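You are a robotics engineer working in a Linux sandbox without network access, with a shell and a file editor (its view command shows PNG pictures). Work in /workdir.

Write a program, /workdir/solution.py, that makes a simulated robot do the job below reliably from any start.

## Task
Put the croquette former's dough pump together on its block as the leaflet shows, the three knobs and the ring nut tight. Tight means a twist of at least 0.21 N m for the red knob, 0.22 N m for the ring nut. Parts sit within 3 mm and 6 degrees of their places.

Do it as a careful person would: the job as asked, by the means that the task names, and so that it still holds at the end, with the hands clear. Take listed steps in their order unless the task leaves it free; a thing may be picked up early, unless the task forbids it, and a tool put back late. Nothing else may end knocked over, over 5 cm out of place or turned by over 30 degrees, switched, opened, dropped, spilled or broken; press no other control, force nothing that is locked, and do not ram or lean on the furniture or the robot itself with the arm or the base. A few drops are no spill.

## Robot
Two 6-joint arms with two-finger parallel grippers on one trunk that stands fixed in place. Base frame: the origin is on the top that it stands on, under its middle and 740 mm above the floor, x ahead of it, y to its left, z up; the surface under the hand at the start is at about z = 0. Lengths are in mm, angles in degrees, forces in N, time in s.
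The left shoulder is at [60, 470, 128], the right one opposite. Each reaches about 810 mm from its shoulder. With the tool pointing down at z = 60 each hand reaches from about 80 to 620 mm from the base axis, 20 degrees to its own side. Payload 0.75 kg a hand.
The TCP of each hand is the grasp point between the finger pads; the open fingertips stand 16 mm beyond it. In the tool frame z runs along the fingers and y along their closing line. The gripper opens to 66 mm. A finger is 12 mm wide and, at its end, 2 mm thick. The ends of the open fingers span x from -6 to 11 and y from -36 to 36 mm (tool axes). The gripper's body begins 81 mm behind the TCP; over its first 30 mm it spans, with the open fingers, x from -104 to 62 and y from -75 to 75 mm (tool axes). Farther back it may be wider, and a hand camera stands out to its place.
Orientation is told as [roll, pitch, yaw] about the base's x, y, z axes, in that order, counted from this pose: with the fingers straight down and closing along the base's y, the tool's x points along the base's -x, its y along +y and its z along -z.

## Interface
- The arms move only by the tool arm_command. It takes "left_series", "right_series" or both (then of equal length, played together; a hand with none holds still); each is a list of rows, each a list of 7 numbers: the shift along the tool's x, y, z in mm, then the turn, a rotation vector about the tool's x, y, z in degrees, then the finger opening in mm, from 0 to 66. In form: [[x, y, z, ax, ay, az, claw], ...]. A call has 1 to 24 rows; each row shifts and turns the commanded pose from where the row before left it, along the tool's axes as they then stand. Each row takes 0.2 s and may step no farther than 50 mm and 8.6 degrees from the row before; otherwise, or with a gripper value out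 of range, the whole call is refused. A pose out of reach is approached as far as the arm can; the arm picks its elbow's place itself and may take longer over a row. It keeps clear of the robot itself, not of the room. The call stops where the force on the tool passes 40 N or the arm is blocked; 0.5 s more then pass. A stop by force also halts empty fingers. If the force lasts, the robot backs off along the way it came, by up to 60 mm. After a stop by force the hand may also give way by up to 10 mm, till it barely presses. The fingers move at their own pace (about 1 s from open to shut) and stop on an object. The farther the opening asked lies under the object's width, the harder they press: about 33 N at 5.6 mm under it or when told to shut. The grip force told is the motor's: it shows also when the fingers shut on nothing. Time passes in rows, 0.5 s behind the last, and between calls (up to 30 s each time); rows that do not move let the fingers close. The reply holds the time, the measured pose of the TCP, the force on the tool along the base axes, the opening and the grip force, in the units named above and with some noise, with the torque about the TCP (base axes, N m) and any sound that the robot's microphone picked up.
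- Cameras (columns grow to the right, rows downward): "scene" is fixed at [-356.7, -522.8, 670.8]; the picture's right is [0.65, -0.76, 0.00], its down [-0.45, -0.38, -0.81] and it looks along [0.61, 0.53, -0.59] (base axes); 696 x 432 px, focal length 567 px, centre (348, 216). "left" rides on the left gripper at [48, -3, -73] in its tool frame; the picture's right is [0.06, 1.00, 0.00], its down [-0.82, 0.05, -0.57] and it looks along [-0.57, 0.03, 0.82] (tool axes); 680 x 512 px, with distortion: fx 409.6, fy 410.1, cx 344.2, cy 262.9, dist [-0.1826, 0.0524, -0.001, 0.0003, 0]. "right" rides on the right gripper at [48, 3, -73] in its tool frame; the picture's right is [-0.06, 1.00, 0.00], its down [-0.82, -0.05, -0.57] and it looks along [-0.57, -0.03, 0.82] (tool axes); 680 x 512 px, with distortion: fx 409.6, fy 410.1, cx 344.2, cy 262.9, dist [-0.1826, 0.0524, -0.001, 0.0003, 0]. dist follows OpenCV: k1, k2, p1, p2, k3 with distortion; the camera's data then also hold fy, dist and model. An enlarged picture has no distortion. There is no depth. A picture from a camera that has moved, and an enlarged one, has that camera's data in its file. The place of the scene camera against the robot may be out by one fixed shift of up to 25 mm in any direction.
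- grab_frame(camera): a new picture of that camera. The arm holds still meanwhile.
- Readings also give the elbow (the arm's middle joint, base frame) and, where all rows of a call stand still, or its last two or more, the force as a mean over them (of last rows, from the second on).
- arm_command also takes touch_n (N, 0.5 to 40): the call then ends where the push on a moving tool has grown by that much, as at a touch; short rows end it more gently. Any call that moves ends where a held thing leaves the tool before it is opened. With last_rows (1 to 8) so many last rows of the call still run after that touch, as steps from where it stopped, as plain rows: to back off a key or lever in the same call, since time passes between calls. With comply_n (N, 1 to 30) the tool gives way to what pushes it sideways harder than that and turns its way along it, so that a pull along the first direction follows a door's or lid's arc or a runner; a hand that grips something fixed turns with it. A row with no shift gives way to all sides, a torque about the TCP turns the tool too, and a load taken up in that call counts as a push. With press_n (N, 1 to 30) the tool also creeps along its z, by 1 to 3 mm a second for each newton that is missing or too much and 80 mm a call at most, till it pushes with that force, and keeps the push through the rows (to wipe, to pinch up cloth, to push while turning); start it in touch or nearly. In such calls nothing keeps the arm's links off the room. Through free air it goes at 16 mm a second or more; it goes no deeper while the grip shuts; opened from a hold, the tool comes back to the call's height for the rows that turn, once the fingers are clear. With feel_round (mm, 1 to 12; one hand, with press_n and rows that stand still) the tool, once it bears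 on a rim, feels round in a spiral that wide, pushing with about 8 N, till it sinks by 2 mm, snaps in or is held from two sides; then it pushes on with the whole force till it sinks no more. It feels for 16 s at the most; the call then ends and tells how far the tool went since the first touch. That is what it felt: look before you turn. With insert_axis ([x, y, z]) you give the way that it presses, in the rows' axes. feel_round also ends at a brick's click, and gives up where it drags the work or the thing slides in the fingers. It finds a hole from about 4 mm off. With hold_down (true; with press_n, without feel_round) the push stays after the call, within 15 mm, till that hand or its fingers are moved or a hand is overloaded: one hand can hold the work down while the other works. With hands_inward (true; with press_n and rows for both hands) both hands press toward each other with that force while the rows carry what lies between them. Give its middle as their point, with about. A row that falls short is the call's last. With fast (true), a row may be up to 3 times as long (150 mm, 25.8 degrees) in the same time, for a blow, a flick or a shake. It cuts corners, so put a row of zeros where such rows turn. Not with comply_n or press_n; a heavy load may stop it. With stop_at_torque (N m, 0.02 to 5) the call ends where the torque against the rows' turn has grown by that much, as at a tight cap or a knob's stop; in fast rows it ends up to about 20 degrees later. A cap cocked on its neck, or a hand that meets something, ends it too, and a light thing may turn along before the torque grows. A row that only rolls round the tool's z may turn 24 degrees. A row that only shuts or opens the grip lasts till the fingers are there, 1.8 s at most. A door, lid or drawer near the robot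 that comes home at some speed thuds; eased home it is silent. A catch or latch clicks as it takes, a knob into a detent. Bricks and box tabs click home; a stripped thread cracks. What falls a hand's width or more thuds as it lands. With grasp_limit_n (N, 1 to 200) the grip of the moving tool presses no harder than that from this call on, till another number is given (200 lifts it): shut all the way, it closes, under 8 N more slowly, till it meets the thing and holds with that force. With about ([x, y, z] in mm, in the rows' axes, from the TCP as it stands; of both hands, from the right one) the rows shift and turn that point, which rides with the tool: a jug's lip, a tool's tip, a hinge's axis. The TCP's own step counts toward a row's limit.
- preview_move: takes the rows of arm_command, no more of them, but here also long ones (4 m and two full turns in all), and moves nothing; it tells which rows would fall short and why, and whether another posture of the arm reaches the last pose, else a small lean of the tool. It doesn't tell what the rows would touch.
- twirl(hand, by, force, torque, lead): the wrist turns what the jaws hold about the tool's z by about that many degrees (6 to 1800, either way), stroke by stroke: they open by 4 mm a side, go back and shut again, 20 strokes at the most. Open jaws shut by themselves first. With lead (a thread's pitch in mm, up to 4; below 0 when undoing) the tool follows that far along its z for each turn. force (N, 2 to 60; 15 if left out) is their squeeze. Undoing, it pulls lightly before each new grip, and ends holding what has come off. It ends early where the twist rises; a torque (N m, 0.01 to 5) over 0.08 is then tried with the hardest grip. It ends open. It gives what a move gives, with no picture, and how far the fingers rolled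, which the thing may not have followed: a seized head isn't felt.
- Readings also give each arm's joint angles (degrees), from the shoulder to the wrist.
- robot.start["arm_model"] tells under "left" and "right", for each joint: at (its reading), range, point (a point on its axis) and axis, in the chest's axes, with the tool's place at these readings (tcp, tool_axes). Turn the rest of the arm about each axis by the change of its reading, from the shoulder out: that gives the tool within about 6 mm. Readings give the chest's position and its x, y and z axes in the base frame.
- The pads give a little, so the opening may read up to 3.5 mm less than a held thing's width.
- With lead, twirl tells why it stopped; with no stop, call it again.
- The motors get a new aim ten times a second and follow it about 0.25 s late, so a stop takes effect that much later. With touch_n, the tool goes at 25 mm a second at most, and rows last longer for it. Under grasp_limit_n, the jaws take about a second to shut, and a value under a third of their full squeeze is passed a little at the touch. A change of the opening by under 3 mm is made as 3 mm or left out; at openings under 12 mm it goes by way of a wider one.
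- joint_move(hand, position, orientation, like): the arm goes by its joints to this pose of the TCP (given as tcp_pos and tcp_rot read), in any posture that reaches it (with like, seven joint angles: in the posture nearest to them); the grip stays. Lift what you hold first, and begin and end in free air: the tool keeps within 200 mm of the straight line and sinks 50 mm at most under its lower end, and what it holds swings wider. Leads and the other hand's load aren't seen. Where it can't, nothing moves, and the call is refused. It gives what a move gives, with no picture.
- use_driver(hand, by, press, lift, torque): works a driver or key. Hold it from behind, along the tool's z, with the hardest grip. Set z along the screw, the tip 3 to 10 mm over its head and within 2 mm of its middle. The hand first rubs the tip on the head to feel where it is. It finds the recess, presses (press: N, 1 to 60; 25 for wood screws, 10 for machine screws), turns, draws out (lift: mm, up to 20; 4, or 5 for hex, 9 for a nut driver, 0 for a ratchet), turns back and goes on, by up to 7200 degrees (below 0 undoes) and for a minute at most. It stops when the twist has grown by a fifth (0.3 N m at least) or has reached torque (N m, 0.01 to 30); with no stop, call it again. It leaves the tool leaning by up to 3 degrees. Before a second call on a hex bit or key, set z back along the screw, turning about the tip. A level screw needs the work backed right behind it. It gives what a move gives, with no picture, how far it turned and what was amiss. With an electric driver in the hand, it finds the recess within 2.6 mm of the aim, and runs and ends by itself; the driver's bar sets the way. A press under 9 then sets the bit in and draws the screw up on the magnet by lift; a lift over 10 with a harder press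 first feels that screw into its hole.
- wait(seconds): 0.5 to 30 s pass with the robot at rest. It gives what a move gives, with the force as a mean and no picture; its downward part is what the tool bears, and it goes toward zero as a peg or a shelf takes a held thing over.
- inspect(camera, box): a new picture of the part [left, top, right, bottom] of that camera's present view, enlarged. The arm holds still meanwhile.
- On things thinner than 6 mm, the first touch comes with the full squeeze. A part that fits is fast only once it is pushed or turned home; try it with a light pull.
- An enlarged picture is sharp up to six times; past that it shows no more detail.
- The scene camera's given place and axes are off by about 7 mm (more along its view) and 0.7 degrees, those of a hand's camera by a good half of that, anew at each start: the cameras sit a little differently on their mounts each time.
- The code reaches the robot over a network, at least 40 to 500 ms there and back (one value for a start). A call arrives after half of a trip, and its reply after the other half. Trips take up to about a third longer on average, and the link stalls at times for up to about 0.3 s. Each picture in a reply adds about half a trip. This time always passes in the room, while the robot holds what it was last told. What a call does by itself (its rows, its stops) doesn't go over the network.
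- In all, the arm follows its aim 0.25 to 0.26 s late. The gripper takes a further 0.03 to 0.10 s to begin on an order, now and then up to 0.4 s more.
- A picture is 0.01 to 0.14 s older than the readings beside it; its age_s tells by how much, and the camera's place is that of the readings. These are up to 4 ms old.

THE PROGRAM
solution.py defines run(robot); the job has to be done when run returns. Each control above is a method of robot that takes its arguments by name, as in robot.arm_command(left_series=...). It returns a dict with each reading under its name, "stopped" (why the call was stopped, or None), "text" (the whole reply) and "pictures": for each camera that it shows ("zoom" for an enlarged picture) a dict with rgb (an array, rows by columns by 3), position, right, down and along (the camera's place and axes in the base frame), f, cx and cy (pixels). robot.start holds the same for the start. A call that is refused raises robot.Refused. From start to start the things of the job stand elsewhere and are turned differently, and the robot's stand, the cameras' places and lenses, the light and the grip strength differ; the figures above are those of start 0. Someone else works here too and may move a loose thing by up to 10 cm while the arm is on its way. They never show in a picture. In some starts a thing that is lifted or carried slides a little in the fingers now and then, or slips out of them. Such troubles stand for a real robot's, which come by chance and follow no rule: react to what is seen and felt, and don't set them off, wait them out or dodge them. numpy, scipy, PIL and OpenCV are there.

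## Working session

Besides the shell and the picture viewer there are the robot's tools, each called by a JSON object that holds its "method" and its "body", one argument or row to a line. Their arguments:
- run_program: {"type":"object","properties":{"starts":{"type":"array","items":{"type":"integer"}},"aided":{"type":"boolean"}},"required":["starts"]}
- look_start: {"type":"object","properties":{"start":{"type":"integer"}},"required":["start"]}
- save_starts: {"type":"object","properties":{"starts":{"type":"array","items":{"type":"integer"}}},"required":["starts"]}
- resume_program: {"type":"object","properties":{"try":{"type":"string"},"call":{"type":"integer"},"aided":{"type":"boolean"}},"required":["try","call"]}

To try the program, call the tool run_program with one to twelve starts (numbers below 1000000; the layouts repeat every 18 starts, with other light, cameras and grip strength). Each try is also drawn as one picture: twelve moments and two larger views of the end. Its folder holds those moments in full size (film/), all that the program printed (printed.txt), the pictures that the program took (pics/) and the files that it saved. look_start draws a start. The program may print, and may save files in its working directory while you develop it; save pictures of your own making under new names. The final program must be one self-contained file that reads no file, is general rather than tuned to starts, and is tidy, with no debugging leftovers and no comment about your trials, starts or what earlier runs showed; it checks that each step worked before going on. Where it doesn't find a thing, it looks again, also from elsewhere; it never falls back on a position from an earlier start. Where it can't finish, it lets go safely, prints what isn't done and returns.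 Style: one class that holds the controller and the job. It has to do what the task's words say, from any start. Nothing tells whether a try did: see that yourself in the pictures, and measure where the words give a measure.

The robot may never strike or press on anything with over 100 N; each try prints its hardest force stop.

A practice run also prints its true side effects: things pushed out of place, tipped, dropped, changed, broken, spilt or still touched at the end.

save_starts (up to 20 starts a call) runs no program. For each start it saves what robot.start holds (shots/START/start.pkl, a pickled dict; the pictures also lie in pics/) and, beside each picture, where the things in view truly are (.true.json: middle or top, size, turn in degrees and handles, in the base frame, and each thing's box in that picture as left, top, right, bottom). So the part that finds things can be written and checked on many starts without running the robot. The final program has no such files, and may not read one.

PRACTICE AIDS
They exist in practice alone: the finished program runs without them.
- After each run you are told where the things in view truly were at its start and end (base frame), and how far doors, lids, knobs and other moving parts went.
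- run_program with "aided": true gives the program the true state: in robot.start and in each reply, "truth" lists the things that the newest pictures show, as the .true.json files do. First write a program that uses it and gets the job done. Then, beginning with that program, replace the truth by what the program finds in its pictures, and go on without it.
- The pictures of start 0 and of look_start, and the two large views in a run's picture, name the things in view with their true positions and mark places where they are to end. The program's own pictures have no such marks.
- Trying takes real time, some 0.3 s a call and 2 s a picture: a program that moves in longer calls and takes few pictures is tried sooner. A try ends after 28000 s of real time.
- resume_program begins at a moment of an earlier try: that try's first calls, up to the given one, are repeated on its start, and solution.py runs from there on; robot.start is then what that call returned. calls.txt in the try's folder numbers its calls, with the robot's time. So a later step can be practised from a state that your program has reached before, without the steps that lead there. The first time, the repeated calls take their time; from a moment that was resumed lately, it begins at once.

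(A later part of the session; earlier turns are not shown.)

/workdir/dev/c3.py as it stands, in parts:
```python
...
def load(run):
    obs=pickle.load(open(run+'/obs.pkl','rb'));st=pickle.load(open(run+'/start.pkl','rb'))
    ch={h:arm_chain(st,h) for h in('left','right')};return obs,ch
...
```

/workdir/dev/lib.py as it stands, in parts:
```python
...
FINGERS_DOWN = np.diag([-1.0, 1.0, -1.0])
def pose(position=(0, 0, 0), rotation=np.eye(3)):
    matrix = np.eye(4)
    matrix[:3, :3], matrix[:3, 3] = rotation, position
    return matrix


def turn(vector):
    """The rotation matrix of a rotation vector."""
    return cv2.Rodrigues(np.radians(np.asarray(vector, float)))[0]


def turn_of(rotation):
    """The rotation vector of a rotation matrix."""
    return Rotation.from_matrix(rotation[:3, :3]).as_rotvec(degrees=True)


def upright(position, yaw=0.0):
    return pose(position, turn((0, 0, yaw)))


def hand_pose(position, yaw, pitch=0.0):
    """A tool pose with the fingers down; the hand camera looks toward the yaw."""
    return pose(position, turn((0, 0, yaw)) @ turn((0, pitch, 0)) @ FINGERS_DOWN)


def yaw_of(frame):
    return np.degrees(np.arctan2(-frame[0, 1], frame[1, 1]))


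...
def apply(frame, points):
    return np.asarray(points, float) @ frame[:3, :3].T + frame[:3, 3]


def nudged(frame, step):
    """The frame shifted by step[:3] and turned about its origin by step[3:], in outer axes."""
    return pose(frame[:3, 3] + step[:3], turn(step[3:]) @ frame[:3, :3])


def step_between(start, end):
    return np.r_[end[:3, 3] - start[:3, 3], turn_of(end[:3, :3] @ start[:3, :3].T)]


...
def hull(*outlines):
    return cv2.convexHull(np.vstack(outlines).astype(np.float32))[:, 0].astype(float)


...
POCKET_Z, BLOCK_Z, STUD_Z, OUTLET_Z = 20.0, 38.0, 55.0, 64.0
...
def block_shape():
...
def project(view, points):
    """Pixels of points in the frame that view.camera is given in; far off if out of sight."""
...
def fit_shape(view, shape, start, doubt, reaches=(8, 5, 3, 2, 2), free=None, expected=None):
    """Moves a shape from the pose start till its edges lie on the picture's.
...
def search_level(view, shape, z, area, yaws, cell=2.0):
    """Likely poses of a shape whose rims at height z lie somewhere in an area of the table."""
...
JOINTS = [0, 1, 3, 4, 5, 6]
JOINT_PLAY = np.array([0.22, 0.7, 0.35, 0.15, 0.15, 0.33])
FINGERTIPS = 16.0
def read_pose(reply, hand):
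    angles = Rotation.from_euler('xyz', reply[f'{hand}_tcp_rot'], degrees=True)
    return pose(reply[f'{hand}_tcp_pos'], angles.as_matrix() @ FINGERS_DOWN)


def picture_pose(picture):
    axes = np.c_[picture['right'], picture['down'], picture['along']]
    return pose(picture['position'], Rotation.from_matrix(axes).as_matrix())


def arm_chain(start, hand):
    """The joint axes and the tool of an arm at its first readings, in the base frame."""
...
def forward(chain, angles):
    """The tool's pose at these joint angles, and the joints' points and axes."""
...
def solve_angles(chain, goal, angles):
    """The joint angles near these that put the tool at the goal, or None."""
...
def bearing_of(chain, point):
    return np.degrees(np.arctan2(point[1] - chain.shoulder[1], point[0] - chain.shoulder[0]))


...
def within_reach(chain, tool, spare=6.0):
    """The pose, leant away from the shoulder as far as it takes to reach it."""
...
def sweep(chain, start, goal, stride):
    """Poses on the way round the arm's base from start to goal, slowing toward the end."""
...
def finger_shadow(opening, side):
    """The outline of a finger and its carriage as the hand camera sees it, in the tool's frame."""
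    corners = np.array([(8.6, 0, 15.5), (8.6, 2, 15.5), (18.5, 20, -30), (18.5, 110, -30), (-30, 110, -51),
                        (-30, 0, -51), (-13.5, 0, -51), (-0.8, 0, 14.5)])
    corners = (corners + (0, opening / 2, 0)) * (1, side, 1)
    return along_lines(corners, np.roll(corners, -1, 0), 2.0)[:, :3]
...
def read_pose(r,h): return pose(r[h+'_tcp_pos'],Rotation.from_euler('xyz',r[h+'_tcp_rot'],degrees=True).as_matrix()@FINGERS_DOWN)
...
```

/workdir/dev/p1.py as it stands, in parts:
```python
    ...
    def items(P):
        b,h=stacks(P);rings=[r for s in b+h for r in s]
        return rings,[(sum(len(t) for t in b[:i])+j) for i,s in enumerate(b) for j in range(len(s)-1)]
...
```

View /workdir/view/a.png

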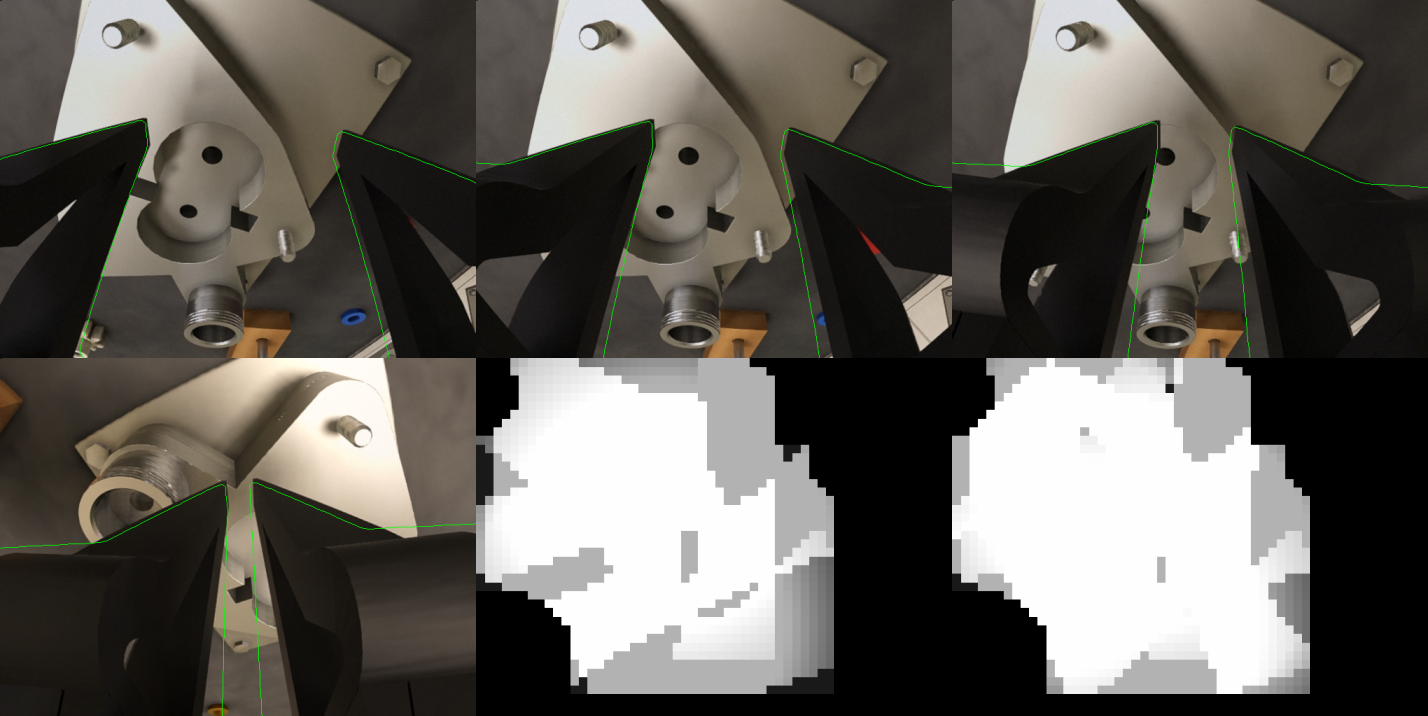

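```bash
cd /workdir; cat >> src/40_vision.py <<'E'


def seen_from(view, frame):
    """The same view with its camera given in another frame."""
    return SimpleNamespace(**{**vars(view), 'camera': inv(frame) @ view.camera})


def without(free, outlines, margin):
    """The free part of a picture less these outlines and a margin round them."""
    hidden = np.zeros(free.shape, np.uint8)
    for outline in outlines:
        corners = [np.round(outline).astype(np.int32)]
        cv2.polylines(cv2.fillPoly(hidden, corners, 1), corners, True, 1, 2 * margin + 1)
    return free * (1 - hidden)


def outlines_of(view, shape, frame):
    """Outlines in the picture that together cover a shape."""
    return [hull(project(view, apply(frame, np.vstack(wall)))) for wall in shape.walls]
E
cat > src/60_arm.py <<'E'

class Setback(Exception):
    """A step did not work; it may be tried again."""


class PumpJob:
    """The controller of both arms and the job that they do."""

    def __init__(self, robot):
        self.robot = robot
        self.arms = [self.new_arm(name, side) for name, side in (('left', 1), ('right', -1))]
        self.take_readings(robot.start)
        for arm in self.arms:
            arm.command = arm.angles + arm.sag
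        self.block, self.leaflet = None, None
        self.block_shape = block_shape()
        self.sightings = []

    # ------------------------------------------------------------ readings and moves

    def new_arm(self, name, side):
        start = self.robot.start
        picture = start['pictures'][name]
        mount = inv(read_pose(start, name)) @ picture_pose(picture)
        return SimpleNamespace(name=name, side=side, chain=arm_chain(start, name), given_mount=mount,
                               mount=mount, distortion=np.array(picture['dist'], float), offsets=np.zeros(6),
                               sag=np.array([0, -0.8, -0.3, 0, 0, 0]), opening=WIDEST, held=None)

    def take_readings(self, reply):
        for arm in self.arms:
            rough = np.array(reply[f'{arm.name}_joint angles'])[JOINTS]
            fine = solve_angles(arm.chain, read_pose(reply, arm.name), rough)
            arm.angles = rough if fine is None or np.abs(fine - rough).max() > 2 else fine
            arm.tool = forward(arm.chain, arm.angles + arm.offsets)[0]
            arm.width = reply[f'{arm.name}_gripper_width']
        return reply

    def play(self, arm, rows, **options):
        """Plays rows on one arm; the reply is that of the last call, or of one that fell short."""
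        for first in range(0, len(rows), 24):
            series = [[*map(float, row), float(arm.opening)] for row in rows[first:first + 24]]
            reply = self.take_readings(self.robot.arm_command(**{f'{arm.name}_series': series}, **options))
            if fell_short(reply):
                break
        return reply

    def joint_path(self, arm, poses):
        """The joint readings at which the tool passes these poses, or None if it can't."""
        path, angles = [], arm.angles + arm.offsets
        low, high = arm.chain.limits.T
        for tool in poses:
            angles = solve_angles(arm.chain, tool, angles)
            if angles is None or (angles - arm.offsets < low + 2).any() or (angles - arm.offsets > high - 2).any():
                return None
            path.append(angles - arm.offsets)
        return path

    def rows_along(self, arm, path):
        """Rows that lead the joints along a path against their sag and friction; the last aim too."""
        lead = np.clip(arm.command - arm.angles - arm.sag, -JOINT_PLAY, JOINT_PLAY)
        rows, passed, command = [], arm.angles, arm.command
        for angles in path:
            moving = np.abs(angles - passed) > 0.03
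            lead = np.where(moving, np.sign(angles - passed) * JOINT_PLAY, lead)
            passed = np.where(moving, angles, passed)
            aim = passed + arm.sag + lead
            whole = inv(forward(arm.chain, command)[0]) @ forward(arm.chain, aim)[0]
            count = int(max(norm(whole[:3, 3]) / 47, norm(turn_of(whole)) / 8.1)) + 1
            aims = [forward(arm.chain, between)[0] for between in np.linspace(command, aim, count + 1)]
            rows += [step_between(np.eye(4), inv(a) @ b) for a, b in zip(aims, aims[1:])]
            command = aim
        return rows, command, lead

    def move(self, arm, *goals, stride=40.0, free=True, **options):
        """Moves the tool through the goals; free means that it is to touch nothing."""
        legs = zip((arm.tool, *goals), goals)
        path = self.joint_path(arm, [tool for leg in legs for tool in sweep(arm.chain, *leg, stride)])
        if path is None:
            raise Setback(f'the {arm.name} arm cannot get there')
        rows, arm.command, lead = self.rows_along(arm, path)
        reply = self.play(arm, rows + [np.zeros(6)], **options)
        LOG('move', arm.name, arm.tool[:3, 3], 'err', step_between(goals[-1], arm.tool), 'F', reply[arm.name + '_force'], 'w', arm.width, reply['stopped'] or '', reply['text'] if fell_short(reply) else '')  # dev
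        if fell_short(reply):
            arm.command = arm.angles + arm.sag
            if free:
                raise Setback(f'the {arm.name} arm was held up on its way')
        elif free:
            arm.sag = arm.command - arm.angles - lead
        return reply

    def settle(self, arm, goal, point=(0, 0, FINGERTIPS), within=0.6):
        """Trims the pose till a point of the tool is close to where the goal has it."""
        for _ in range(4):
            miss = apply(goal, point) - apply(arm.tool, point)
            if norm(miss * (1, 1, 0.6)) < within and norm(step_between(goal, arm.tool)[3:]) < 0.7:
                break
            self.move(arm, goal, stride=10)

    # ------------------------------------------------------------ looking

    def look(self, arm):
        """A fresh picture from a hand, with what is needed to measure in it."""
        picture = self.robot.grab_frame(camera=arm.name)['pictures'][arm.name]
        image = cv2.GaussianBlur(np.sqrt(picture['rgb'].astype(np.float32)), (0, 0), 0.7)
        view = SimpleNamespace(arm=arm, angles=arm.angles, image=image, camera=arm.mount,
                               focal=np.array([picture['f'], picture['fy']]), distortion=arm.distortion,
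                               centre=np.array([picture['cx'], picture['cy']]) - 0.5,
                               grain=max(0.03, 0.7 * np.median(norm(image[:170, 2:] - image[:170, :-2], axis=2))))
        fingers = [project(view, finger_shadow(arm.width, side)) for side in (-1, 1)]
        view.free = without(np.pad(np.ones(np.array(image.shape[:2]) - 8, np.float32), 4), fingers, 7)
        view.camera = arm.tool @ arm.mount
        view.rgb = picture['rgb']  # dev
        SAVE(self, view)  # dev
        return view

    def aimed_at(self, arm, point, distance, yaw, pitch=0.0):
        """A tool pose whose camera has the point a little ahead of the fingertips."""
        tool = hand_pose((0, 0, 0), yaw, pitch)
        sight = turn((0, -20, 0)) @ (0, 0, distance)
        return within_reach(arm.chain, pose(point - apply(tool, arm.mount[:3, 3] + sight), tool[:3, :3]))

    def sight_block(self, view):
        """Looks for the bare block in a view and, if it shows, calibrates with it."""
        if self.block is None:
            area, yaws = ((150, 450), (-200, 200)), range(-180, 180, 5)
        else:
            area = self.block[:2, 3:] + (-50, 50)
            yaws = yaw_of(self.block) + np.array([-8, -4, 0, 4, 8])
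        starts = search_level(view, self.block_shape, BLOCK_Z, area, yaws)[:2]
        fits = [fit_shape(view, self.block_shape, start, (30, 30, 30, 6, 6, 6), (14, 10, 7, 5, 3, 2, 2))
                for start in starts]
        fit = max(fits, key=lambda fit: fit.count)
        LOG('block', view.arm.name, round(fit.support, 2), fit.count, step_between(np.eye(4), fit.frame))  # dev
        if fit.support < 0.6 or fit.count < 150:
            return False
        spread = 4 * inv(fit.information + 1e-6 * np.eye(6)) + np.diag([0.4] * 3 + [0.08] * 3) ** 2
        self.sightings.append(SimpleNamespace(arm=view.arm, angles=view.angles, block=inv(view.camera) @ fit.frame,
                                              weight=inv(np.linalg.cholesky(spread))))
        self.calibrate(fit.frame if self.block is None else self.block)
        return True

    def calibrate(self, block):
        """Finds the joint offsets, camera mounts and block pose that explain all sightings best."""
        doubt = np.tile([2.0] * 6 + [3.0] * 3 + [0.4] * 3, 2)

        def misfit(values):
            self.block = upright((*values[:2], 0), values[2])
            for arm, own in zip(self.arms, values[3:].reshape(2, 12)):
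                arm.offsets, arm.mount = own[:6], nudged(arm.given_mount, own[6:])
            return np.r_[values[3:] / doubt, *(
                seen.weight @ step_between(self.block, self.camera_at(seen.arm, seen.angles) @ seen.block)
                for seen in self.sightings)]

        known = [np.r_[arm.offsets, step_between(arm.given_mount, arm.mount)] for arm in self.arms]
        best = least_squares(misfit, np.r_[block[:2, 3], yaw_of(block), *known], x_scale='jac', ftol=1e-3)
        misfit(best.x)
        LOG('calib', best.x, 'rms', np.sqrt(np.mean(best.fun[24:] ** 2)).round(2))  # dev
        for arm in self.arms:
            arm.tool = forward(arm.chain, arm.angles + arm.offsets)[0]

    @staticmethod
    def camera_at(arm, angles):
        return forward(arm.chain, angles + arm.offsets)[0] @ arm.mount

    def park(self, arm):
        self.move(arm, hand_pose((260, 390 * arm.side, 240), -20 * arm.side))

    def look_round(self, arm, poses):
        views = []
        for (x, y, z), yaw, pitch in poses:
            self.move(arm, hand_pose((x, y * arm.side, z), yaw * arm.side, pitch))
            views.append(self.look(arm))
        return views

    def gauge_arm(self, arm):
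        """Looks at the block from several sides."""
        for turned, pitch, distance in ((-70, 0, 230), (0, -25, 250), (0, 0, 170), (60, 0, 220), (35, -35, 280)):
            centre = apply(self.block, (0, 20 * arm.side, 30))
            yaw = bearing_of(arm.chain, centre) + turned * arm.side
            self.move(arm, self.aimed_at(arm, centre, distance, yaw, pitch))
            self.sight_block(self.look(arm))
E
cat > src/55_misc.py <<'E'


def fell_short(reply):
    return bool(reply['stopped']) or 'out of reach' in reply['text']


WIDEST = 66.0
SURVEY = (((190, 210, 340), 50, 30), ((410, 280, 340), -30, 0), ((270, 400, 340), -120, 30), ((330, 130, 340), -175, 30))

E
cat > dev/hooks.py <<'E'

import pickle,sys,os,time,traceback
np.set_printoptions(precision=2,suppress=True,linewidth=250)
OUT=[None];NPIC=[0];CALLS=[0];LAST={}
def LOG(*a):
    if OUT[0] is None: OUT[0]=open('out.txt','w')
    print('[%d %.0fs]'%(CALLS[0],LAST.get('t',0)),*a,file=OUT[0],flush=True)
def SAVE(job,view):
    NPIC[0]+=1;a=view.arm
    d={k:v for k,v in vars(view).items() if k not in('arm','image','free')}
    d.update(hand=a.name,width=a.width,tool=a.tool,mount=a.mount,offsets=a.offsets,block=job.block,truth=LAST.get('truth'),held=getattr(a.held,'grip',None),heldkind=getattr(getattr(a.held,'kind',None),'name',None))
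    pickle.dump(d,open('v%03d.pkl'%NPIC[0],'wb'));view.number=NPIC[0];LOG('picture',NPIC[0],a.name,'grain %.3f'%view.grain)
class Spy:
    def __init__(s,robot): s.r=robot;s.start=robot.start;s.Refused=robot.Refused;LAST['truth']=robot.start.get('truth')
    def __getattr__(s,name):
        f=getattr(s.r,name)
        def g(**k):
            CALLS[0]+=1;r=f(**k)
            for key in('t','truth'):
                if key in r: LAST[key]=r[key]
            if name not in('arm_command','grab_frame'): LOG(name,{a:b for a,b in k.items() if 'series' not in a},r['text'][:700].replace('\n',' | '))
            elif name=='arm_command' and any(w in r['text'].lower() for w in('sound','heard','click','thud','crack')): LOG('SOUND',r['text'][:900].replace('\n',' | '))
            return r
        return g
E
cat > dev/r1.py <<'E'
def run(robot):
    s=PumpJob(Spy(robot));L,R=s.arms
    pickle.dump({k:v for k,v in robot.start.items() if k!='pictures'},open('start.pkl','wb'))
    try:
        s.park(L);V=[]
        for a in(R,L):
            vs=s.look_round(a,SURVEY);V+=vs
            for v in vs[::-1]:
                v.camera=s.camera_at(a,v.angles)
                if s.sight_block(v): break
            s.gauge_arm(a);s.park(a)
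        for v in V:
            v.camera=s.camera_at(v.arm,v.angles);s.sight_block(v)
        pickle.dump(dict(block=s.block,arms={a.name:a for a in s.arms}),open('calib.pkl','wb'))
        print('block',s.block[:2,3],yaw_of(s.block),L.offsets,R.offsets)
        r=s.robot.preview_move(right_series=[[200,350,100,0,0,0,66],[100,0,0,0,0,0,66]]);LOG(r.keys())
    except Exception: traceback.print_exc(file=OUT[0]);OUT[0].flush();print('failed')
E
cat > dev/mk.sh <<'E'
#!/bin/bash
cd /workdir; cat src/[0-9]*.py dev/hooks.py dev/dbg.py > dev/lib.py
if [ -n "$1" ]; then cat src/[0-9]*.py dev/hooks.py "$@" > solution.py; python3 -m py_compile solution.py; fi
E
bash dev/mk.sh dev/r1.py
cat > dev/fake.py <<'E'
# kinematic stand-in to catch coding errors offline
import sys,pickle,os
sys.path.insert(0,'/workdir');os.makedirs('/tmp/fake',exist_ok=True);os.chdir('/tmp/fake')
from solution import *
class Fake:
    class Refused(Exception): pass
    def __init__(s,n=3):
        s.start=pickle.load(open(f'/workdir/shots/{n}/start.pkl','rb'));s.r=dict(s.start);s.T={h:read_pose(s.r,h) for h in('left','right')};s.ch={h:arm_chain(s.start,h) for h in s.T};s.t=0
    def arm_command(s,**k):
        for h in s.T:
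            q=np.array(s.r[h+'_joint angles'])
            for row in k.get(h+'_series',[]):
                assert norm(row[:3])<=50 and norm(row[3:6])<=8.6
                s.T[h]=s.T[h]@pose(row[:3],turn(row[3:6]));q[JOINTS]=solve_angles(s.ch[h],s.T[h],q[JOINTS]);s.r[h+'_gripper_width']=row[6];s.t+=.2
            s.r[h+'_joint angles']=q;s.r[h+'_tcp_pos']=s.T[h][:3,3];s.r[h+'_tcp_rot']=Rotation.from_matrix(s.T[h][:3,:3]@FINGERS_DOWN).as_euler('xyz',degrees=True)
        s.t+=.5;s.r['t']=s.t;return dict(s.r)
    def grab_frame(s,camera): return s.start
    def preview_move(s,**k): return dict(text='')
if __name__=='__main__':
    f=Fake();s=PumpJob(Spy(f));s.block=upright((258,51,0));L,R=s.arms;s.park(L)
    for a in(R,L):
        s.look_round(a,SURVEY);s.gauge_arm(a);s.park(a)
    print(open('out.txt').read())
E
time python3 dev/fake.py | cut -c1-150
```

```text
[1 3s] move left [257.43 391.42 242.72] err [-2.57  1.42  2.72  0.4  -0.54 -0.12] F [-0.4, 0.5, 1.3] w 66.0  
[2 6s] move right [ 187.81 -212.45  342.25] err [-2.19 -2.45  2.25  0.03 -0.06 -0.39] F [0.2, -0.2, -0.1] w 66.0  
[3 0s] picture 1 right grain 0.048
[4 10s] move right [ 415.13 -278.06  333.38] err [ 5.13  1.94 -6.62 -0.82  0.37  0.61] F [0.2, -0.2, -0.1] w 66.0  
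[5 0s] picture 2 right grain 0.048
[6 14s] move right [ 264.69 -402.49  341.83] err [-5.31 -2.49  1.83  0.64 -0.16  0.34] F [0.2, -0.2, -0.1] w 66.0  
[7 0s] picture 3 right grain 0.048
[8 16s] move right [ 333.66 -123.85  332.09] err [ 3.66  6.15 -7.91 -0.1   0.72  0.22] F [0.2, -0.2, -0.1] w 66.0  
[9 0s] picture 4 right grain 0.048
[10 19s] move right [282.64  11.16 173.25] err [-1.52 -1.14 -0.56 -0.31  0.14 -0.62] F [0.2, -0.2, -0.1] w 66.0  
[11 0s] picture 5 right grain 0.048
[11 0s] block right 0.19 148 [238.31  28.6    1.74   1.32  -2.07   4.3 ]
[12 23s] move right [222.21 -68.31 169.04] err [-0.73 -1.45  8.08  0.97 -0.31  0.12] F [0.2, -0.2, -0.1] w 66.0  
[13 0s] picture 6 right grain 0.048
[13 0s] block right 0.16 148 [290.89  75.4    1.28  -3.74  -4.56 -10.04]
[14 25s] move right [258.23  19.44 107.3 ] err [  1.32   0.33 -10.13  -1.08  -0.02  -0.12] F [0.2, -0.2, -0.1] w 66.0  
[15 0s] picture 7 right grain 0.048
[15 0s] block right 0.2 134 [241.8   57.02   2.5   -2.53   0.24   7.81]
[16 27s] move right [229.26  22.68 177.13] err [-0.98 -0.81 12.72  1.43 -0.12 -0.03] F [0.2, -0.2, -0.1] w 66.0  
[17 0s] picture 8 right grain 0.048
[17 0s] block right 0.22 199 [305.04  79.02   5.78   0.9   -5.61   7.51]
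[18 30s] move right [134.94 -54.8  156.6 ] err [-0.04 -0.55 -1.53 -0.17  0.14  0.36] F [0.2, -0.2, -0.1] w 66.0  
[19 0s] picture 9 right grain 0.048
[19 0s] block right 0.19 159 [266.27  25.5   -3.35  -4.91   2.81   2.71]
[20 34s] move right [ 259.21 -392.96  240.21] err [-0.79 -2.96  0.21 -1.33  0.26 -0.08] F [0.2, -0.2, -0.1] w 66.0  
[21 37s] move left [194.08 203.99 336.9 ] err [ 4.08 -6.01 -3.1   0.21  1.03  0.19] F [-0.4, 0.5, 1.3] w 66.0  
[22 0s] picture 10 left grain 0.072
[23 41s] move left [411.31 283.48 340.18] err [ 1.31  3.48  0.18  0.51 -0.25 -0.2 ] F [-0.4, 0.5, 1.3] w 66.0  
[24 0s] picture 11 left grain 0.072
[25 45s] move left [264.62 402.59 341.42] err [-5.38  2.59  1.42 -0.61 -0.13 -0.38] F [-0.4, 0.5, 1.3] w 66.0  
[26 0s] picture 12 left grain 0.072
[27 48s] move left [333.89 123.92 332.15] err [ 3.89 -6.08 -7.85  0.11  0.72 -0.22] F [-0.4, 0.5, 1.3] w 66.0  
[28 0s] picture 13 left grain 0.072
[29 51s] move left [282.7   96.08 168.45] err [ 0.82  4.25 -3.86  0.72  0.29  1.03] F [-0.4, 0.5, 1.3] w 66.0  
[30 0s] picture 14 left grain 0.072
[30 0s] block left 0.19 153 [250.17  88.46   1.44   0.51   2.29  -8.71]
[31 54s] move left [212.17 163.94 169.08] err [-2.71 -0.52  9.3  -1.3  -0.55 -0.47] F [-0.4, 0.5, 1.3] w 66.0  
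[32 0s] picture 15 left grain 0.072
[32 0s] block left 0.13 103 [232.77  79.28   2.16  -0.33  -2.84   5.95]
[33 56s] move left [260.24  82.44 107.79] err [ 4.52  0.26 -8.13  1.07  0.1   0.37] F [-0.4, 0.5, 1.3] w 66.0  
[34 0s] picture 16 left grain 0.072
[34 0s] block left 0.24 179 [291.28  33.86   2.85  -0.41  -1.77  -3.44]
[35 59s] move left [225.98  74.89 173.66] err [-4.13 -0.8  10.74 -1.45 -0.21 -0.37] F [-0.4, 0.5, 1.3] w 66.0  
[36 0s] picture 17 left grain 0.072
[36 0s] block left 0.18 150 [277.91  63.65   5.29  -0.63   0.97 -10.21]
[37 61s] move left [129.11 146.25 154.97] err [ 0.01  1.61 -2.19  0.18  0.32 -0.4 ] F [-0.4, 0.5, 1.3] w 66.0  
[38 0s] picture 18 left grain 0.072
[38 0s] block left 0.12 109 [258.85  98.77  -0.68  -0.55  -4.46  10.51]
[39 64s] move left [260.97 391.85 243.39] err [ 0.97  1.85  3.39  1.17 -0.29  0.17] F [-0.4, 0.5, 1.3] w 66.0  

real	0m4.171s
user	0m3.748s
sys	0m0.462s
```

```bash
cd /workdir; sed -i 's/((-70, 0, 230), (0, -25, 250), (0, 0, 170), (60, 0, 220), (35, -35, 280))/((-70, 0, 230), (-35, -35, 290), (0, 0, 170), (25, -15, 240), (65, 0, 220))/' src/60_arm.py; bash dev/mk.sh dev/r1.py
```

```text
(no output)
```

{"method": "run_program", "body": {
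  "starts": [1,2,4,5],
  "aided": true
}}

```text
start 1: the program ran to its end; ended at 85 s after 40 calls; force stops 0; side effects: none; picture: runs/006_start1/film.png
truly, at the start (base frame, mm): gear shaft middle [292.0, -104.0, 28.0], turned -86.0 degrees; pump gear middle [177.0, -106.0, 16.0], turned 77.0 degrees; gear shaft middle [296.0, -164.0, 28.0], turned -86.0 degrees; pump gear middle [105.0, -201.0, 16.0], turned -28.0 degrees; pump cover middle [135.0, 266.0, 17.0], turned -134.0 degrees; filling tube middle [482.0, -227.0, 24.0], turned -143.0 degrees; nozzle seal middle [202.0, -200.0, 3.0], turned 112.0 degrees; dough nozzle middle [592.0, -235.0, 18.0], turned -76.0 degrees; red knob middle [403.0, -130.0, 12.0], turned -19.0 degrees; red knob middle [438.0, 162.0, 12.0], turned -53.0 degrees; red knob middle [439.0, 309.0, 12.0], turned -76.0 degrees; ring nut middle [404.0, -373.0, 8.0], turned -50.0 degrees; leaflet middle [613.0, 40.0, 133.0], turned -100.0 degrees; shaft block middle [294.0, -134.0, 10.0], turned -86.0 degrees
truly, at the end (base frame, mm): gear shaft middle [292.0, -104.0, 28.0], turned -86.0 degrees; pump gear middle [177.0, -106.0, 16.0], turned 77.0 degrees; gear shaft middle [296.0, -164.0, 28.0], turned -86.0 degrees; pump gear middle [105.0, -201.0, 16.0], turned -28.0 degrees; pump cover middle [135.0, 266.0, 17.0], turned -134.0 degrees; filling tube middle [482.0, -227.0, 24.0], turned -143.0 degrees; nozzle seal middle [202.0, -200.0, 3.0], turned 112.0 degrees; dough nozzle middle [592.0, -235.0, 18.0], turned -76.0 degrees; red knob middle [403.0, -130.0, 12.0], turned -19.0 degrees; red knob middle [438.0, 162.0, 12.0], turned -53.0 degrees; red knob middle [439.0, 309.0, 12.0], turned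 -76.0 degrees; ring nut middle [404.0, -373.0, 8.0], turned -50.0 degrees; shaft block middle [294.0, -134.0, 10.0], turned -86.0 degrees
block [307.19  53.68] 1.0014727459648225 [-1.38 -0.16 -0.22  1.34  2.5   2.29] [ 1.01 -0.07 -0.15 -0.22 -2.05 -0.4 ]

start 2: the program ran to its end; ended at 89 s after 40 calls; force stops 0; side effects: none; picture: runs/006_start2/film.png
truly, at the start (base frame, mm): pump gear middle [471.0, 59.0, 16.0], turned 14.0 degrees; pump gear middle [407.0, -184.0, 16.0], turned -32.0 degrees; pump cover middle [130.0, 169.0, 17.0], turned 94.0 degrees; filling tube middle [497.0, -393.0, 24.0], turned -72.0 degrees; nozzle seal middle [206.0, -435.0, 3.0], turned -151.0 degrees; dough nozzle middle [554.0, -181.0, 18.0], turned -71.0 degrees; red knob middle [483.0, -140.0, 12.0], turned 47.0 degrees; red knob middle [360.0, 454.0, 12.0], turned -28.0 degrees; red knob middle [291.0, 157.0, 12.0], turned 122.0 degrees; ring nut middle [415.0, -299.0, 8.0], turned 68.0 degrees; shaft block middle [203.0, -225.0, 10.0], turned -122.0 degrees; leaflet middle [658.0, 89.0, 133.0], turned -88.0 degrees
truly, at the end (base frame, mm): gear shaft middle [219.0, -200.0, 28.0], turned -122.0 degrees; pump gear middle [471.0, 59.0, 16.0], turned 14.0 degrees; gear shaft middle [187.0, -250.0, 28.0], turned -122.0 degrees; pump gear middle [407.0, -184.0, 16.0], turned -32.0 degrees; pump cover middle [130.0, 169.0, 17.0], turned 94.0 degrees; filling tube middle [497.0, -393.0, 24.0], turned -72.0 degrees; nozzle seal middle [206.0, -435.0, 3.0], turned -151.0 degrees; dough nozzle middle [554.0, -181.0, 18.0], turned -71.0 degrees; red knob middle [483.0, -140.0, 12.0], turned 47.0 degrees; red knob middle [360.0, 454.0, 12.0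], turned -28.0 degrees; red knob middle [291.0, 157.0, 12.0], turned 122.0 degrees; ring nut middle [415.0, -299.0, 8.0], turned 68.0 degrees; shaft block middle [203.0, -225.0, 10.0], turned -122.0 degrees
block [314.49  -0.51] -0.19918460222453105 [ 0.2   0.15 -0.31 -0.21 -2.19  0.48] [-0.9  -0.01 -0.15  1.81 -1.   -0.29]

start 4: the program ran to its end; ended at 77 s after 40 calls; force stops 0; side effects: none; picture: runs/006_start4/film.png
truly, at the start (base frame, mm): gear shaft middle [260.0, -168.0, 28.0], turned -82.0 degrees; pump gear middle [358.0, -227.0, 16.0], turned -168.0 degrees; gear shaft middle [268.0, -227.0, 28.0], turned -82.0 degrees; pump gear middle [478.0, -183.0, 16.0], turned 138.0 degrees; pump cover middle [281.0, 216.0, 17.0], turned 7.0 degrees; filling tube middle [449.0, -26.0, 24.0], turned -118.0 degrees; nozzle seal middle [481.0, -110.0, 3.0], turned -155.0 degrees; dough nozzle middle [369.0, -394.0, 18.0], turned -97.0 degrees; red knob middle [316.0, 425.0, 12.0], turned -165.0 degrees; red knob middle [459.0, 31.0, 12.0], turned 134.0 degrees; red knob middle [489.0, 125.0, 12.0], turned -165.0 degrees; ring nut middle [265.0, -312.0, 8.0], turned -130.0 degrees; shaft block middle [264.0, -197.0, 10.0], turned -82.0 degrees; leaflet middle [656.0, -1.0, 133.0], turned -88.0 degrees
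truly, at the end (base frame, mm): gear shaft middle [260.0, -168.0, 28.0], turned -82.0 degrees; pump gear middle [358.0, -227.0, 16.0], turned -168.0 degrees; gear shaft middle [268.0, -227.0, 28.0], turned -82.0 degrees; pump gear middle [478.0, -183.0, 16.0], turned 138.0 degrees; pump cover middle [281.0, 216.0, 17.0], turned 7.0 degrees; filling tube middle [449.0, -26.0, 24.0], turned -118.0 degrees; nozzle seal middle [481.0, -110.0, 3.0], turned -155.0 degrees; dough nozzle middle [369.0, -394.0, 18.0], turned -97.0 degrees; red knob middle [316.0, 425.0, 12.0], turned -165.0 degrees; red knob middle [459.0, 31.0, 12.0], turned 134.0 degrees; red knob middle [489.0, 125.0, 12.0], turned -165.0 degrees; ring nut middle [265.0, -312.0, 8.0], turned -130.0 degrees; shaft block middle [264.0, -197.0, 10.0], turned -82.0 degrees
block [315.69  -2.42] -0.06225478213413128 [-0.39 -0.07 -0.13  1.79 -2.55 -0.09] [-0.32  0.31 -0.26 -0.15 -1.67 -4.8 ]

start 5: the program ran to its end; ended at 76 s after 40 calls; force stops 0; side effects: none; picture: runs/006_start5/film.png
truly, at the start (base frame, mm): gear shaft middle [433.0, -180.0, 28.0], turned -99.0 degrees; pump gear middle [344.0, 184.0, 16.0], turned 19.0 degrees; gear shaft middle [424.0, -239.0, 28.0], turned -99.0 degrees; pump gear middle [468.0, -90.0, 16.0], turned 2.0 degrees; pump cover middle [390.0, 388.0, 17.0], turned -3.0 degrees; filling tube middle [160.0, 94.0, 24.0], turned -1.0 degrees; nozzle seal middle [157.0, -163.0, 3.0], turned 4.0 degrees; dough nozzle middle [502.0, -191.0, 18.0], turned 69.0 degrees; red knob middle [393.0, -26.0, 12.0], turned 77.0 degrees; red knob middle [450.0, 53.0, 12.0], turned -12.0 degrees; red knob middle [457.0, 217.0, 12.0], turned -98.0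 degrees; ring nut middle [267.0, -388.0, 8.0], turned -29.0 degrees; shaft block middle [429.0, -210.0, 10.0], turned -99.0 degrees; leaflet middle [665.0, -56.0, 133.0], turned -90.0 degrees
truly, at the end (base frame, mm): gear shaft middle [433.0, -180.0, 28.0], turned -99.0 degrees; pump gear middle [344.0, 184.0, 16.0], turned 19.0 degrees; gear shaft middle [424.0, -239.0, 28.0], turned -99.0 degrees; pump gear middle [468.0, -90.0, 16.0], turned 2.0 degrees; pump cover middle [390.0, 388.0, 17.0], turned -3.0 degrees; filling tube middle [160.0, 94.0, 24.0], turned -1.0 degrees; nozzle seal middle [157.0, -163.0, 3.0], turned 4.0 degrees; dough nozzle middle [502.0, -191.0, 18.0], turned 69.0 degrees; red knob middle [393.0, -26.0, 12.0], turned 77.0 degrees; red knob middle [450.0, 53.0, 12.0], turned -12.0 degrees; red knob middle [457.0, 217.0, 12.0], turned -98.0 degrees; ring nut middle [267.0, -388.0, 8.0], turned -29.0 degrees; shaft block middle [429.0, -210.0, 10.0], turned -99.0 degrees
block [307.27   2.2 ] 0.6961597139091175 [-0.31  0.34 -0.33 -0.85  1.68  0.36] [ 0.94  0.47 -0.38 -1.18 -1.34 -5.51]
```

```bash
cd /workdir; ls runs; cut -c1-330 runs/*_start1/out.txt
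```

```text
002_start0
003_start0
004_start0
004_start3
005_start3
006_start1
006_start2
006_start4
006_start5
[1 3s] move left [256.1 391.  243.2] err [-3.9   1.    3.2  -0.43 -0.59 -0.1 ] F [2.1, -1.3, 0.8] w 66.1  
[2 6s] move right [ 188.6 -211.1  342.5] err [-1.4  -1.1   2.5   0.13 -0.46 -0.15] F [1.2, 2.1, 1.2] w 66.1  
[3 6s] picture 1 right grain 0.098
[4 11s] move right [ 411.6 -278.2  331.2] err [ 1.6   1.8  -8.8  -0.39  1.28  0.2 ] F [-3.9, -2.0, -3.8] w 66.1  
[5 11s] picture 2 right grain 0.074
[6 15s] move right [ 267.5 -401.6  346.6] err [-2.5  -1.6   6.6   1.12 -0.76 -0.41] F [1.5, 1.9, 1.3] w 66.1  
[7 15s] picture 3 right grain 0.079
[8 19s] move right [ 333.  -126.4  331.2] err [ 3.    3.6  -8.8  -1.29  0.2   0.45] F [-2.1, -3.6, -4.2] w 66.1  
[9 19s] picture 4 right grain 0.073
[9 19s] block right 0.24 243 [443.04 -72.1   -5.85   1.71  -0.83 -61.17]
[9 19s] block right 0.26 230 [ 298.59 -100.64   -1.08    2.43    0.95  -26.92]
[9 19s] block right 0.3 221 [321.39 -44.61  17.97  -5.07   2.92 -48.46]
[9 19s] block right 0.92 804 [298.9   33.32  -7.18  -1.55   1.48   0.4 ]
[9 19s] calib [312.41  47.37   0.4   -0.    -0.    -0.     0.    -0.    -0.    -0.    -0.     0.     0.    -0.    -0.    -0.     0.04   0.25  -0.15  -1.98  -1.16  -0.57  -0.05   0.99  -0.08   0.04  -0.05] rms 0.12
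[10 24s] move right [336.66   5.68 173.27] err [ 0.22 -1.37 -1.75 -0.31  0.23 -0.06] F [-4.1, -7.0, -3.2] w 66.1  
[11 24s] picture 5 right grain 0.077
[11 24s] block right 0.88 702 [315.13  48.9   -0.92  -0.68   0.57   0.69]
[11 24s] calib [315.89  49.5    0.1    0.    -0.    -0.     0.    -0.    -0.    -0.     0.    -0.    -0.    -0.    -0.     0.    -0.1   -0.06  -0.23  -2.06  -0.6   -0.32   3.28   3.23   0.24   0.03  -0.07] rms 0.25
[12 28s] move right [ 345.32 -124.59  173.82] err [ 0.8   2.4   6.5   0.33 -0.69  0.07] F [3.2, 2.1, 1.1] w 66.1  
[13 28s] picture 6 right grain 0.080
[13 28s] block right 0.93 885 [315.31  48.65   0.15  -0.14  -0.23   0.08]
[13 28s] calib [315.82  49.86  -0.17   0.    -0.     0.    -0.    -0.    -0.     0.    -0.    -0.    -0.     0.    -0.     0.02  -0.09  -0.14  -0.16  -2.05  -0.29   0.07   3.12   4.02   0.2    0.02  -0.06] rms 0.4
[14 32s] move right [318.33  15.23 115.06] err [ 1.13 -2.67 -6.61 -0.72  0.61 -0.02] F [-3.3, -6.7, -0.6] w 66.1  
[15 32s] picture 7 right grain 0.065
[15 32s] block right 0.9 654 [315.99  49.42   0.18  -0.16  -0.13  -0.04]
[15 32s] calib [315.56  50.05  -0.19   0.    -0.     0.    -0.     0.     0.    -0.     0.    -0.     0.     0.    -0.     0.05  -0.15  -0.09  -0.14  -2.1   -0.2    0.12   3.1    4.38   0.17   0.02  -0.05] rms 0.53
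[16 35s] move right [261.39 -18.52 178.49] err [-0.2   1.95  4.83  0.7  -0.13 -0.04] F [1.8, 4.5, 1.4] w 66.1  
[17 35s] picture 8 right grain 0.075
[17 35s] block right 0.92 835 [315.62  49.36  -0.32  -0.16  -0.14  -0.28]
[17 35s] calib [315.87  50.09  -0.36   0.    -0.    -0.    -0.     0.     0.    -0.    -0.    -0.     0.    -0.     0.     0.04  -0.2   -0.08  -0.14  -2.12  -0.06  -0.     3.15   4.81   0.15   0.07  -0.05] rms 0.57
[18 38s] move right [287.19  25.25 164.92] err [-1.16  0.93 -4.52 -0.52  0.26  0.28] F [-3.3, -8.0, -3.1] w 66.1  
[19 38s] picture 9 right grain 0.060
[19 38s] block right 0.93 774 [315.93  50.7   -0.3    0.02  -0.24  -0.43]
[19 38s] calib [315.99  50.24  -0.38   0.     0.     0.     0.     0.    -0.    -0.    -0.     0.     0.    -0.    -0.     0.03  -0.2   -0.09  -0.12  -2.12  -0.07  -0.23   3.11   4.73   0.15   0.09  -0.05] rms 0.62
[20 43s] move right [ 256.38 -391.29  242.86] err [-3.62 -1.29  2.86  0.43 -1.56 -0.11] F [1.4, 0.8, 1.4] w 66.1  
[21 47s] move left [193.4 207.3 335.1] err [ 3.4  -2.7  -4.9   0.76  0.61  0.25] F [-0.5, 1.7, -1.2] w 66.1  
[22 47s] picture 10 left grain 0.105
[23 51s] move left [411.  279.7 337.5] err [ 1.   -0.3  -2.5   0.01  0.22 -0.3 ] F [-4.1, 1.5, -3.2] w 66.1  
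[24 51s] picture 11 left grain 0.098
[25 56s] move left [266.8 401.  345.3] err [-3.2   1.    5.3  -0.86 -0.91  0.3 ] F [1.3, -1.4, 1.5] w 66.1  
[26 56s] picture 12 left grain 0.089
[27 59s] move left [331.7 128.2 332.2] err [ 1.7  -1.8  -7.8   0.92  0.47 -0.35] F [-1.4, 2.5, -2.2] w 66.1  
[28 59s] picture 13 left grain 0.101
[28 59s] block left 0.9 632 [315.99  46.65  -1.41   0.07  -2.36  -3.25]
[28 59s] calib [310.18  53.08   0.25  -1.54   0.19  -0.79   1.5    2.28   1.51   0.73   0.88  -1.03   0.08  -0.15  -0.07   0.66  -0.2   -0.09  -0.12  -2.12  -0.06  -0.24   3.13   4.75   0.15   0.1   -0.05] rms 0.58
[29 63s] move left [332.39  94.44 171.4 ] err [ 2.06 -1.36 -0.01 -0.11 -0.28  0.24] F [-0.3, 1.0, 0.7] w 66.1  
[30 63s] picture 14 left grain 0.089
[30 63s] block left 0.92 701 [310.57  52.76   1.54  -0.46  -0.49   0.39]
[30 63s] calib [308.84  53.71   0.4   -1.41   0.77  -1.32   1.62   2.7    1.64   1.93   0.08  -1.86   0.15  -0.09  -0.07   0.81  -0.2   -0.09  -0.12  -2.12  -0.07  -0.24   3.12   4.74   0.15   0.1   -0.05] rms 0.59
[31 67s] move left [318.25 227.02 166.96] err [-1.07 -0.01  4.11  0.02 -0.7  -0.43] F [3.0, -2.0, 1.1] w 66.1  
[32 67s] picture 15 left grain 0.099
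[32 67s] block left 0.92 869 [308.56  53.52   0.63  -0.01  -0.44   0.53]
[32 67s] calib [307.36  54.24   0.62  -1.38   0.64  -0.96   1.62   2.59   1.86   1.68   0.24  -2.55   0.2   -0.17  -0.08   0.97  -0.19  -0.08  -0.13  -2.11  -0.13  -0.17   3.03   4.61   0.15   0.07  -0.05] rms 0.62
[33 70s] move left [305.5   84.55 107.54] err [ 0.75  1.35 -5.97  0.7   0.59  0.11] F [-1.9, 3.4, -0.3] w 66.1  
[34 70s] picture 16 left grain 0.079
[34 70s] block left 0.93 658 [303.68  52.3   -0.75   0.25   0.08   0.72]
[34 70s] calib [306.46  54.33   0.84  -1.38  -0.06  -0.18   1.44   2.41   2.06   0.     2.53  -1.39   0.31  -0.33  -0.12   1.05  -0.17  -0.06  -0.14  -2.1   -0.24  -0.04   2.87   4.36   0.13   0.03  -0.05] rms 0.77
[35 73s] move left [245.33 115.03 169.41] err [-0.54  0.86  3.02 -0.45 -0.18  0.28] F [1.0, -3.4, 0.8] w 66.1  
[36 73s] picture 17 left grain 0.093
[36 73s] block left 0.92 820 [305.13  53.88  -0.38   0.13  -0.38   0.87]
[36 73s] calib [305.96  54.35   0.97  -1.39  -0.26   0.04   1.47   2.34   2.18  -0.8    2.69  -1.2    0.35  -0.28  -0.13   1.1   -0.16  -0.05  -0.14  -2.09  -0.32   0.05   2.77   4.2    0.12   0.    -0.05] rms 0.86
[37 77s] move left [275.41  70.53 156.75] err [-1.92 -0.7  -5.1   0.3   0.62 -0.1 ] F [-2.4, 2.3, -1.0] w 66.1  
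[38 77s] picture 18 left grain 0.080
[38 77s] block left 0.93 621 [306.07  53.16  -0.44  -0.    -0.41   1.06]
[38 77s] calib [306.    54.23   1.    -1.41  -0.33   0.09   1.5    2.35   2.18  -1.36   2.84  -1.14   0.32  -0.19  -0.13   1.09  -0.16  -0.05  -0.15  -2.09  -0.35   0.09   2.72   4.12   0.11  -0.01  -0.05] rms 0.91
[39 81s] move left [259.84 391.13 246.59] err [-0.16  1.13  6.59 -0.49 -1.11 -0.35] F [2.2, -1.6, 2.4] w 66.1  
[39 81s] block right 0.92 802 [305.97  54.29   0.64  -0.01   0.04   0.84]
[39 81s] calib [305.88  54.24   0.97  -1.4   -0.34   0.1    1.5    2.35   2.16  -1.34   2.86  -1.15   0.32  -0.19  -0.13   1.1   -0.17  -0.04  -0.15  -2.08  -0.32   0.12   2.79   4.19   0.13  -0.02  -0.05] rms 0.89
[39 81s] block right 0.91 569 [304.37  55.41   0.6    0.04   0.21   1.2 ]
[39 81s] calib [306.05  54.71   0.94  -1.44  -0.37   0.16   1.5    2.33   2.08  -1.27   2.95  -1.19   0.33  -0.2   -0.13   1.14  -0.14  -0.16  -0.2   -2.07  -0.23   0.01   2.88   4.56   0.17   0.03  -0.05] rms 0.92
[39 81s] block right 0.45 174 [345.24  58.57 -36.86   1.5    1.7  -14.57]
[39 81s] block right 0.86 505 [307.24  55.34  -1.     0.22   0.09   1.04]
[39 81s] calib [306.35  54.71   1.01  -1.47  -0.36   0.13   1.5    2.34   2.12  -1.3    2.91  -1.17   0.32  -0.2   -0.13   1.11  -0.06  -0.19  -0.19  -2.07  -0.33  -0.01   2.83   4.07   0.18  -0.01  -0.06] rms 0.93
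[39 81s] block left 0.95 722 [306.95  52.53   1.31  -0.08  -0.09   1.22]
[39 81s] calib [305.75  54.68   1.11  -1.38  -0.42   0.21   1.46   2.38   2.33  -1.33   2.7   -1.     0.27  -0.25  -0.13   1.17  -0.07  -0.17  -0.2   -2.06  -0.36   0.11   2.74   3.98   0.17  -0.03  -0.06] rms 0.97
[39 81s] block left 0.92 717 [304.25  50.9    0.6   -0.36   0.17   0.97]
[39 81s] calib [307.3   53.72   0.98  -1.4   -0.19  -0.15   1.34   2.45   2.24  -1.58   2.77  -0.72   0.2   -0.22  -0.13   1.    -0.07  -0.16  -0.22  -2.06  -0.39   0.2    2.67   3.91   0.17  -0.05  -0.06] rms 1.12
[39 81s] block left 0.94 456 [306.79  52.9   -2.03   0.2   -0.04   0.94]
[39 81s] calib [307.26  53.64   0.99  -1.38  -0.15  -0.23   1.34   2.5    2.28  -1.37   2.73  -0.66   0.2   -0.25  -0.13   1.    -0.07  -0.15  -0.22  -2.05  -0.4    0.24   2.64   3.88   0.16  -0.06  -0.06] rms 1.1
[39 81s] block left 0.9 631 [307.23  53.56  -1.94   0.01   0.01   1.03]
[39 81s] calib [307.19  53.68   1.    -1.38  -0.16  -0.22   1.34   2.5    2.29  -1.26   2.64  -0.71   0.18  -0.26  -0.13   1.01  -0.07  -0.15  -0.22  -2.05  -0.4    0.24   2.64   3.88   0.16  -0.06  -0.06] rms 1.1
[40 81s] preview_move {} right hand would fall short: row 1, 2 (row 1: the arm would meet the robot's body; short by 225.0 mm and 0.0 degrees; no clear posture reaches the last pose from here)
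[40 81s] dict_keys(['stopped', 'text', 'right hand would fall short', 'truth', 'pictures'])
```

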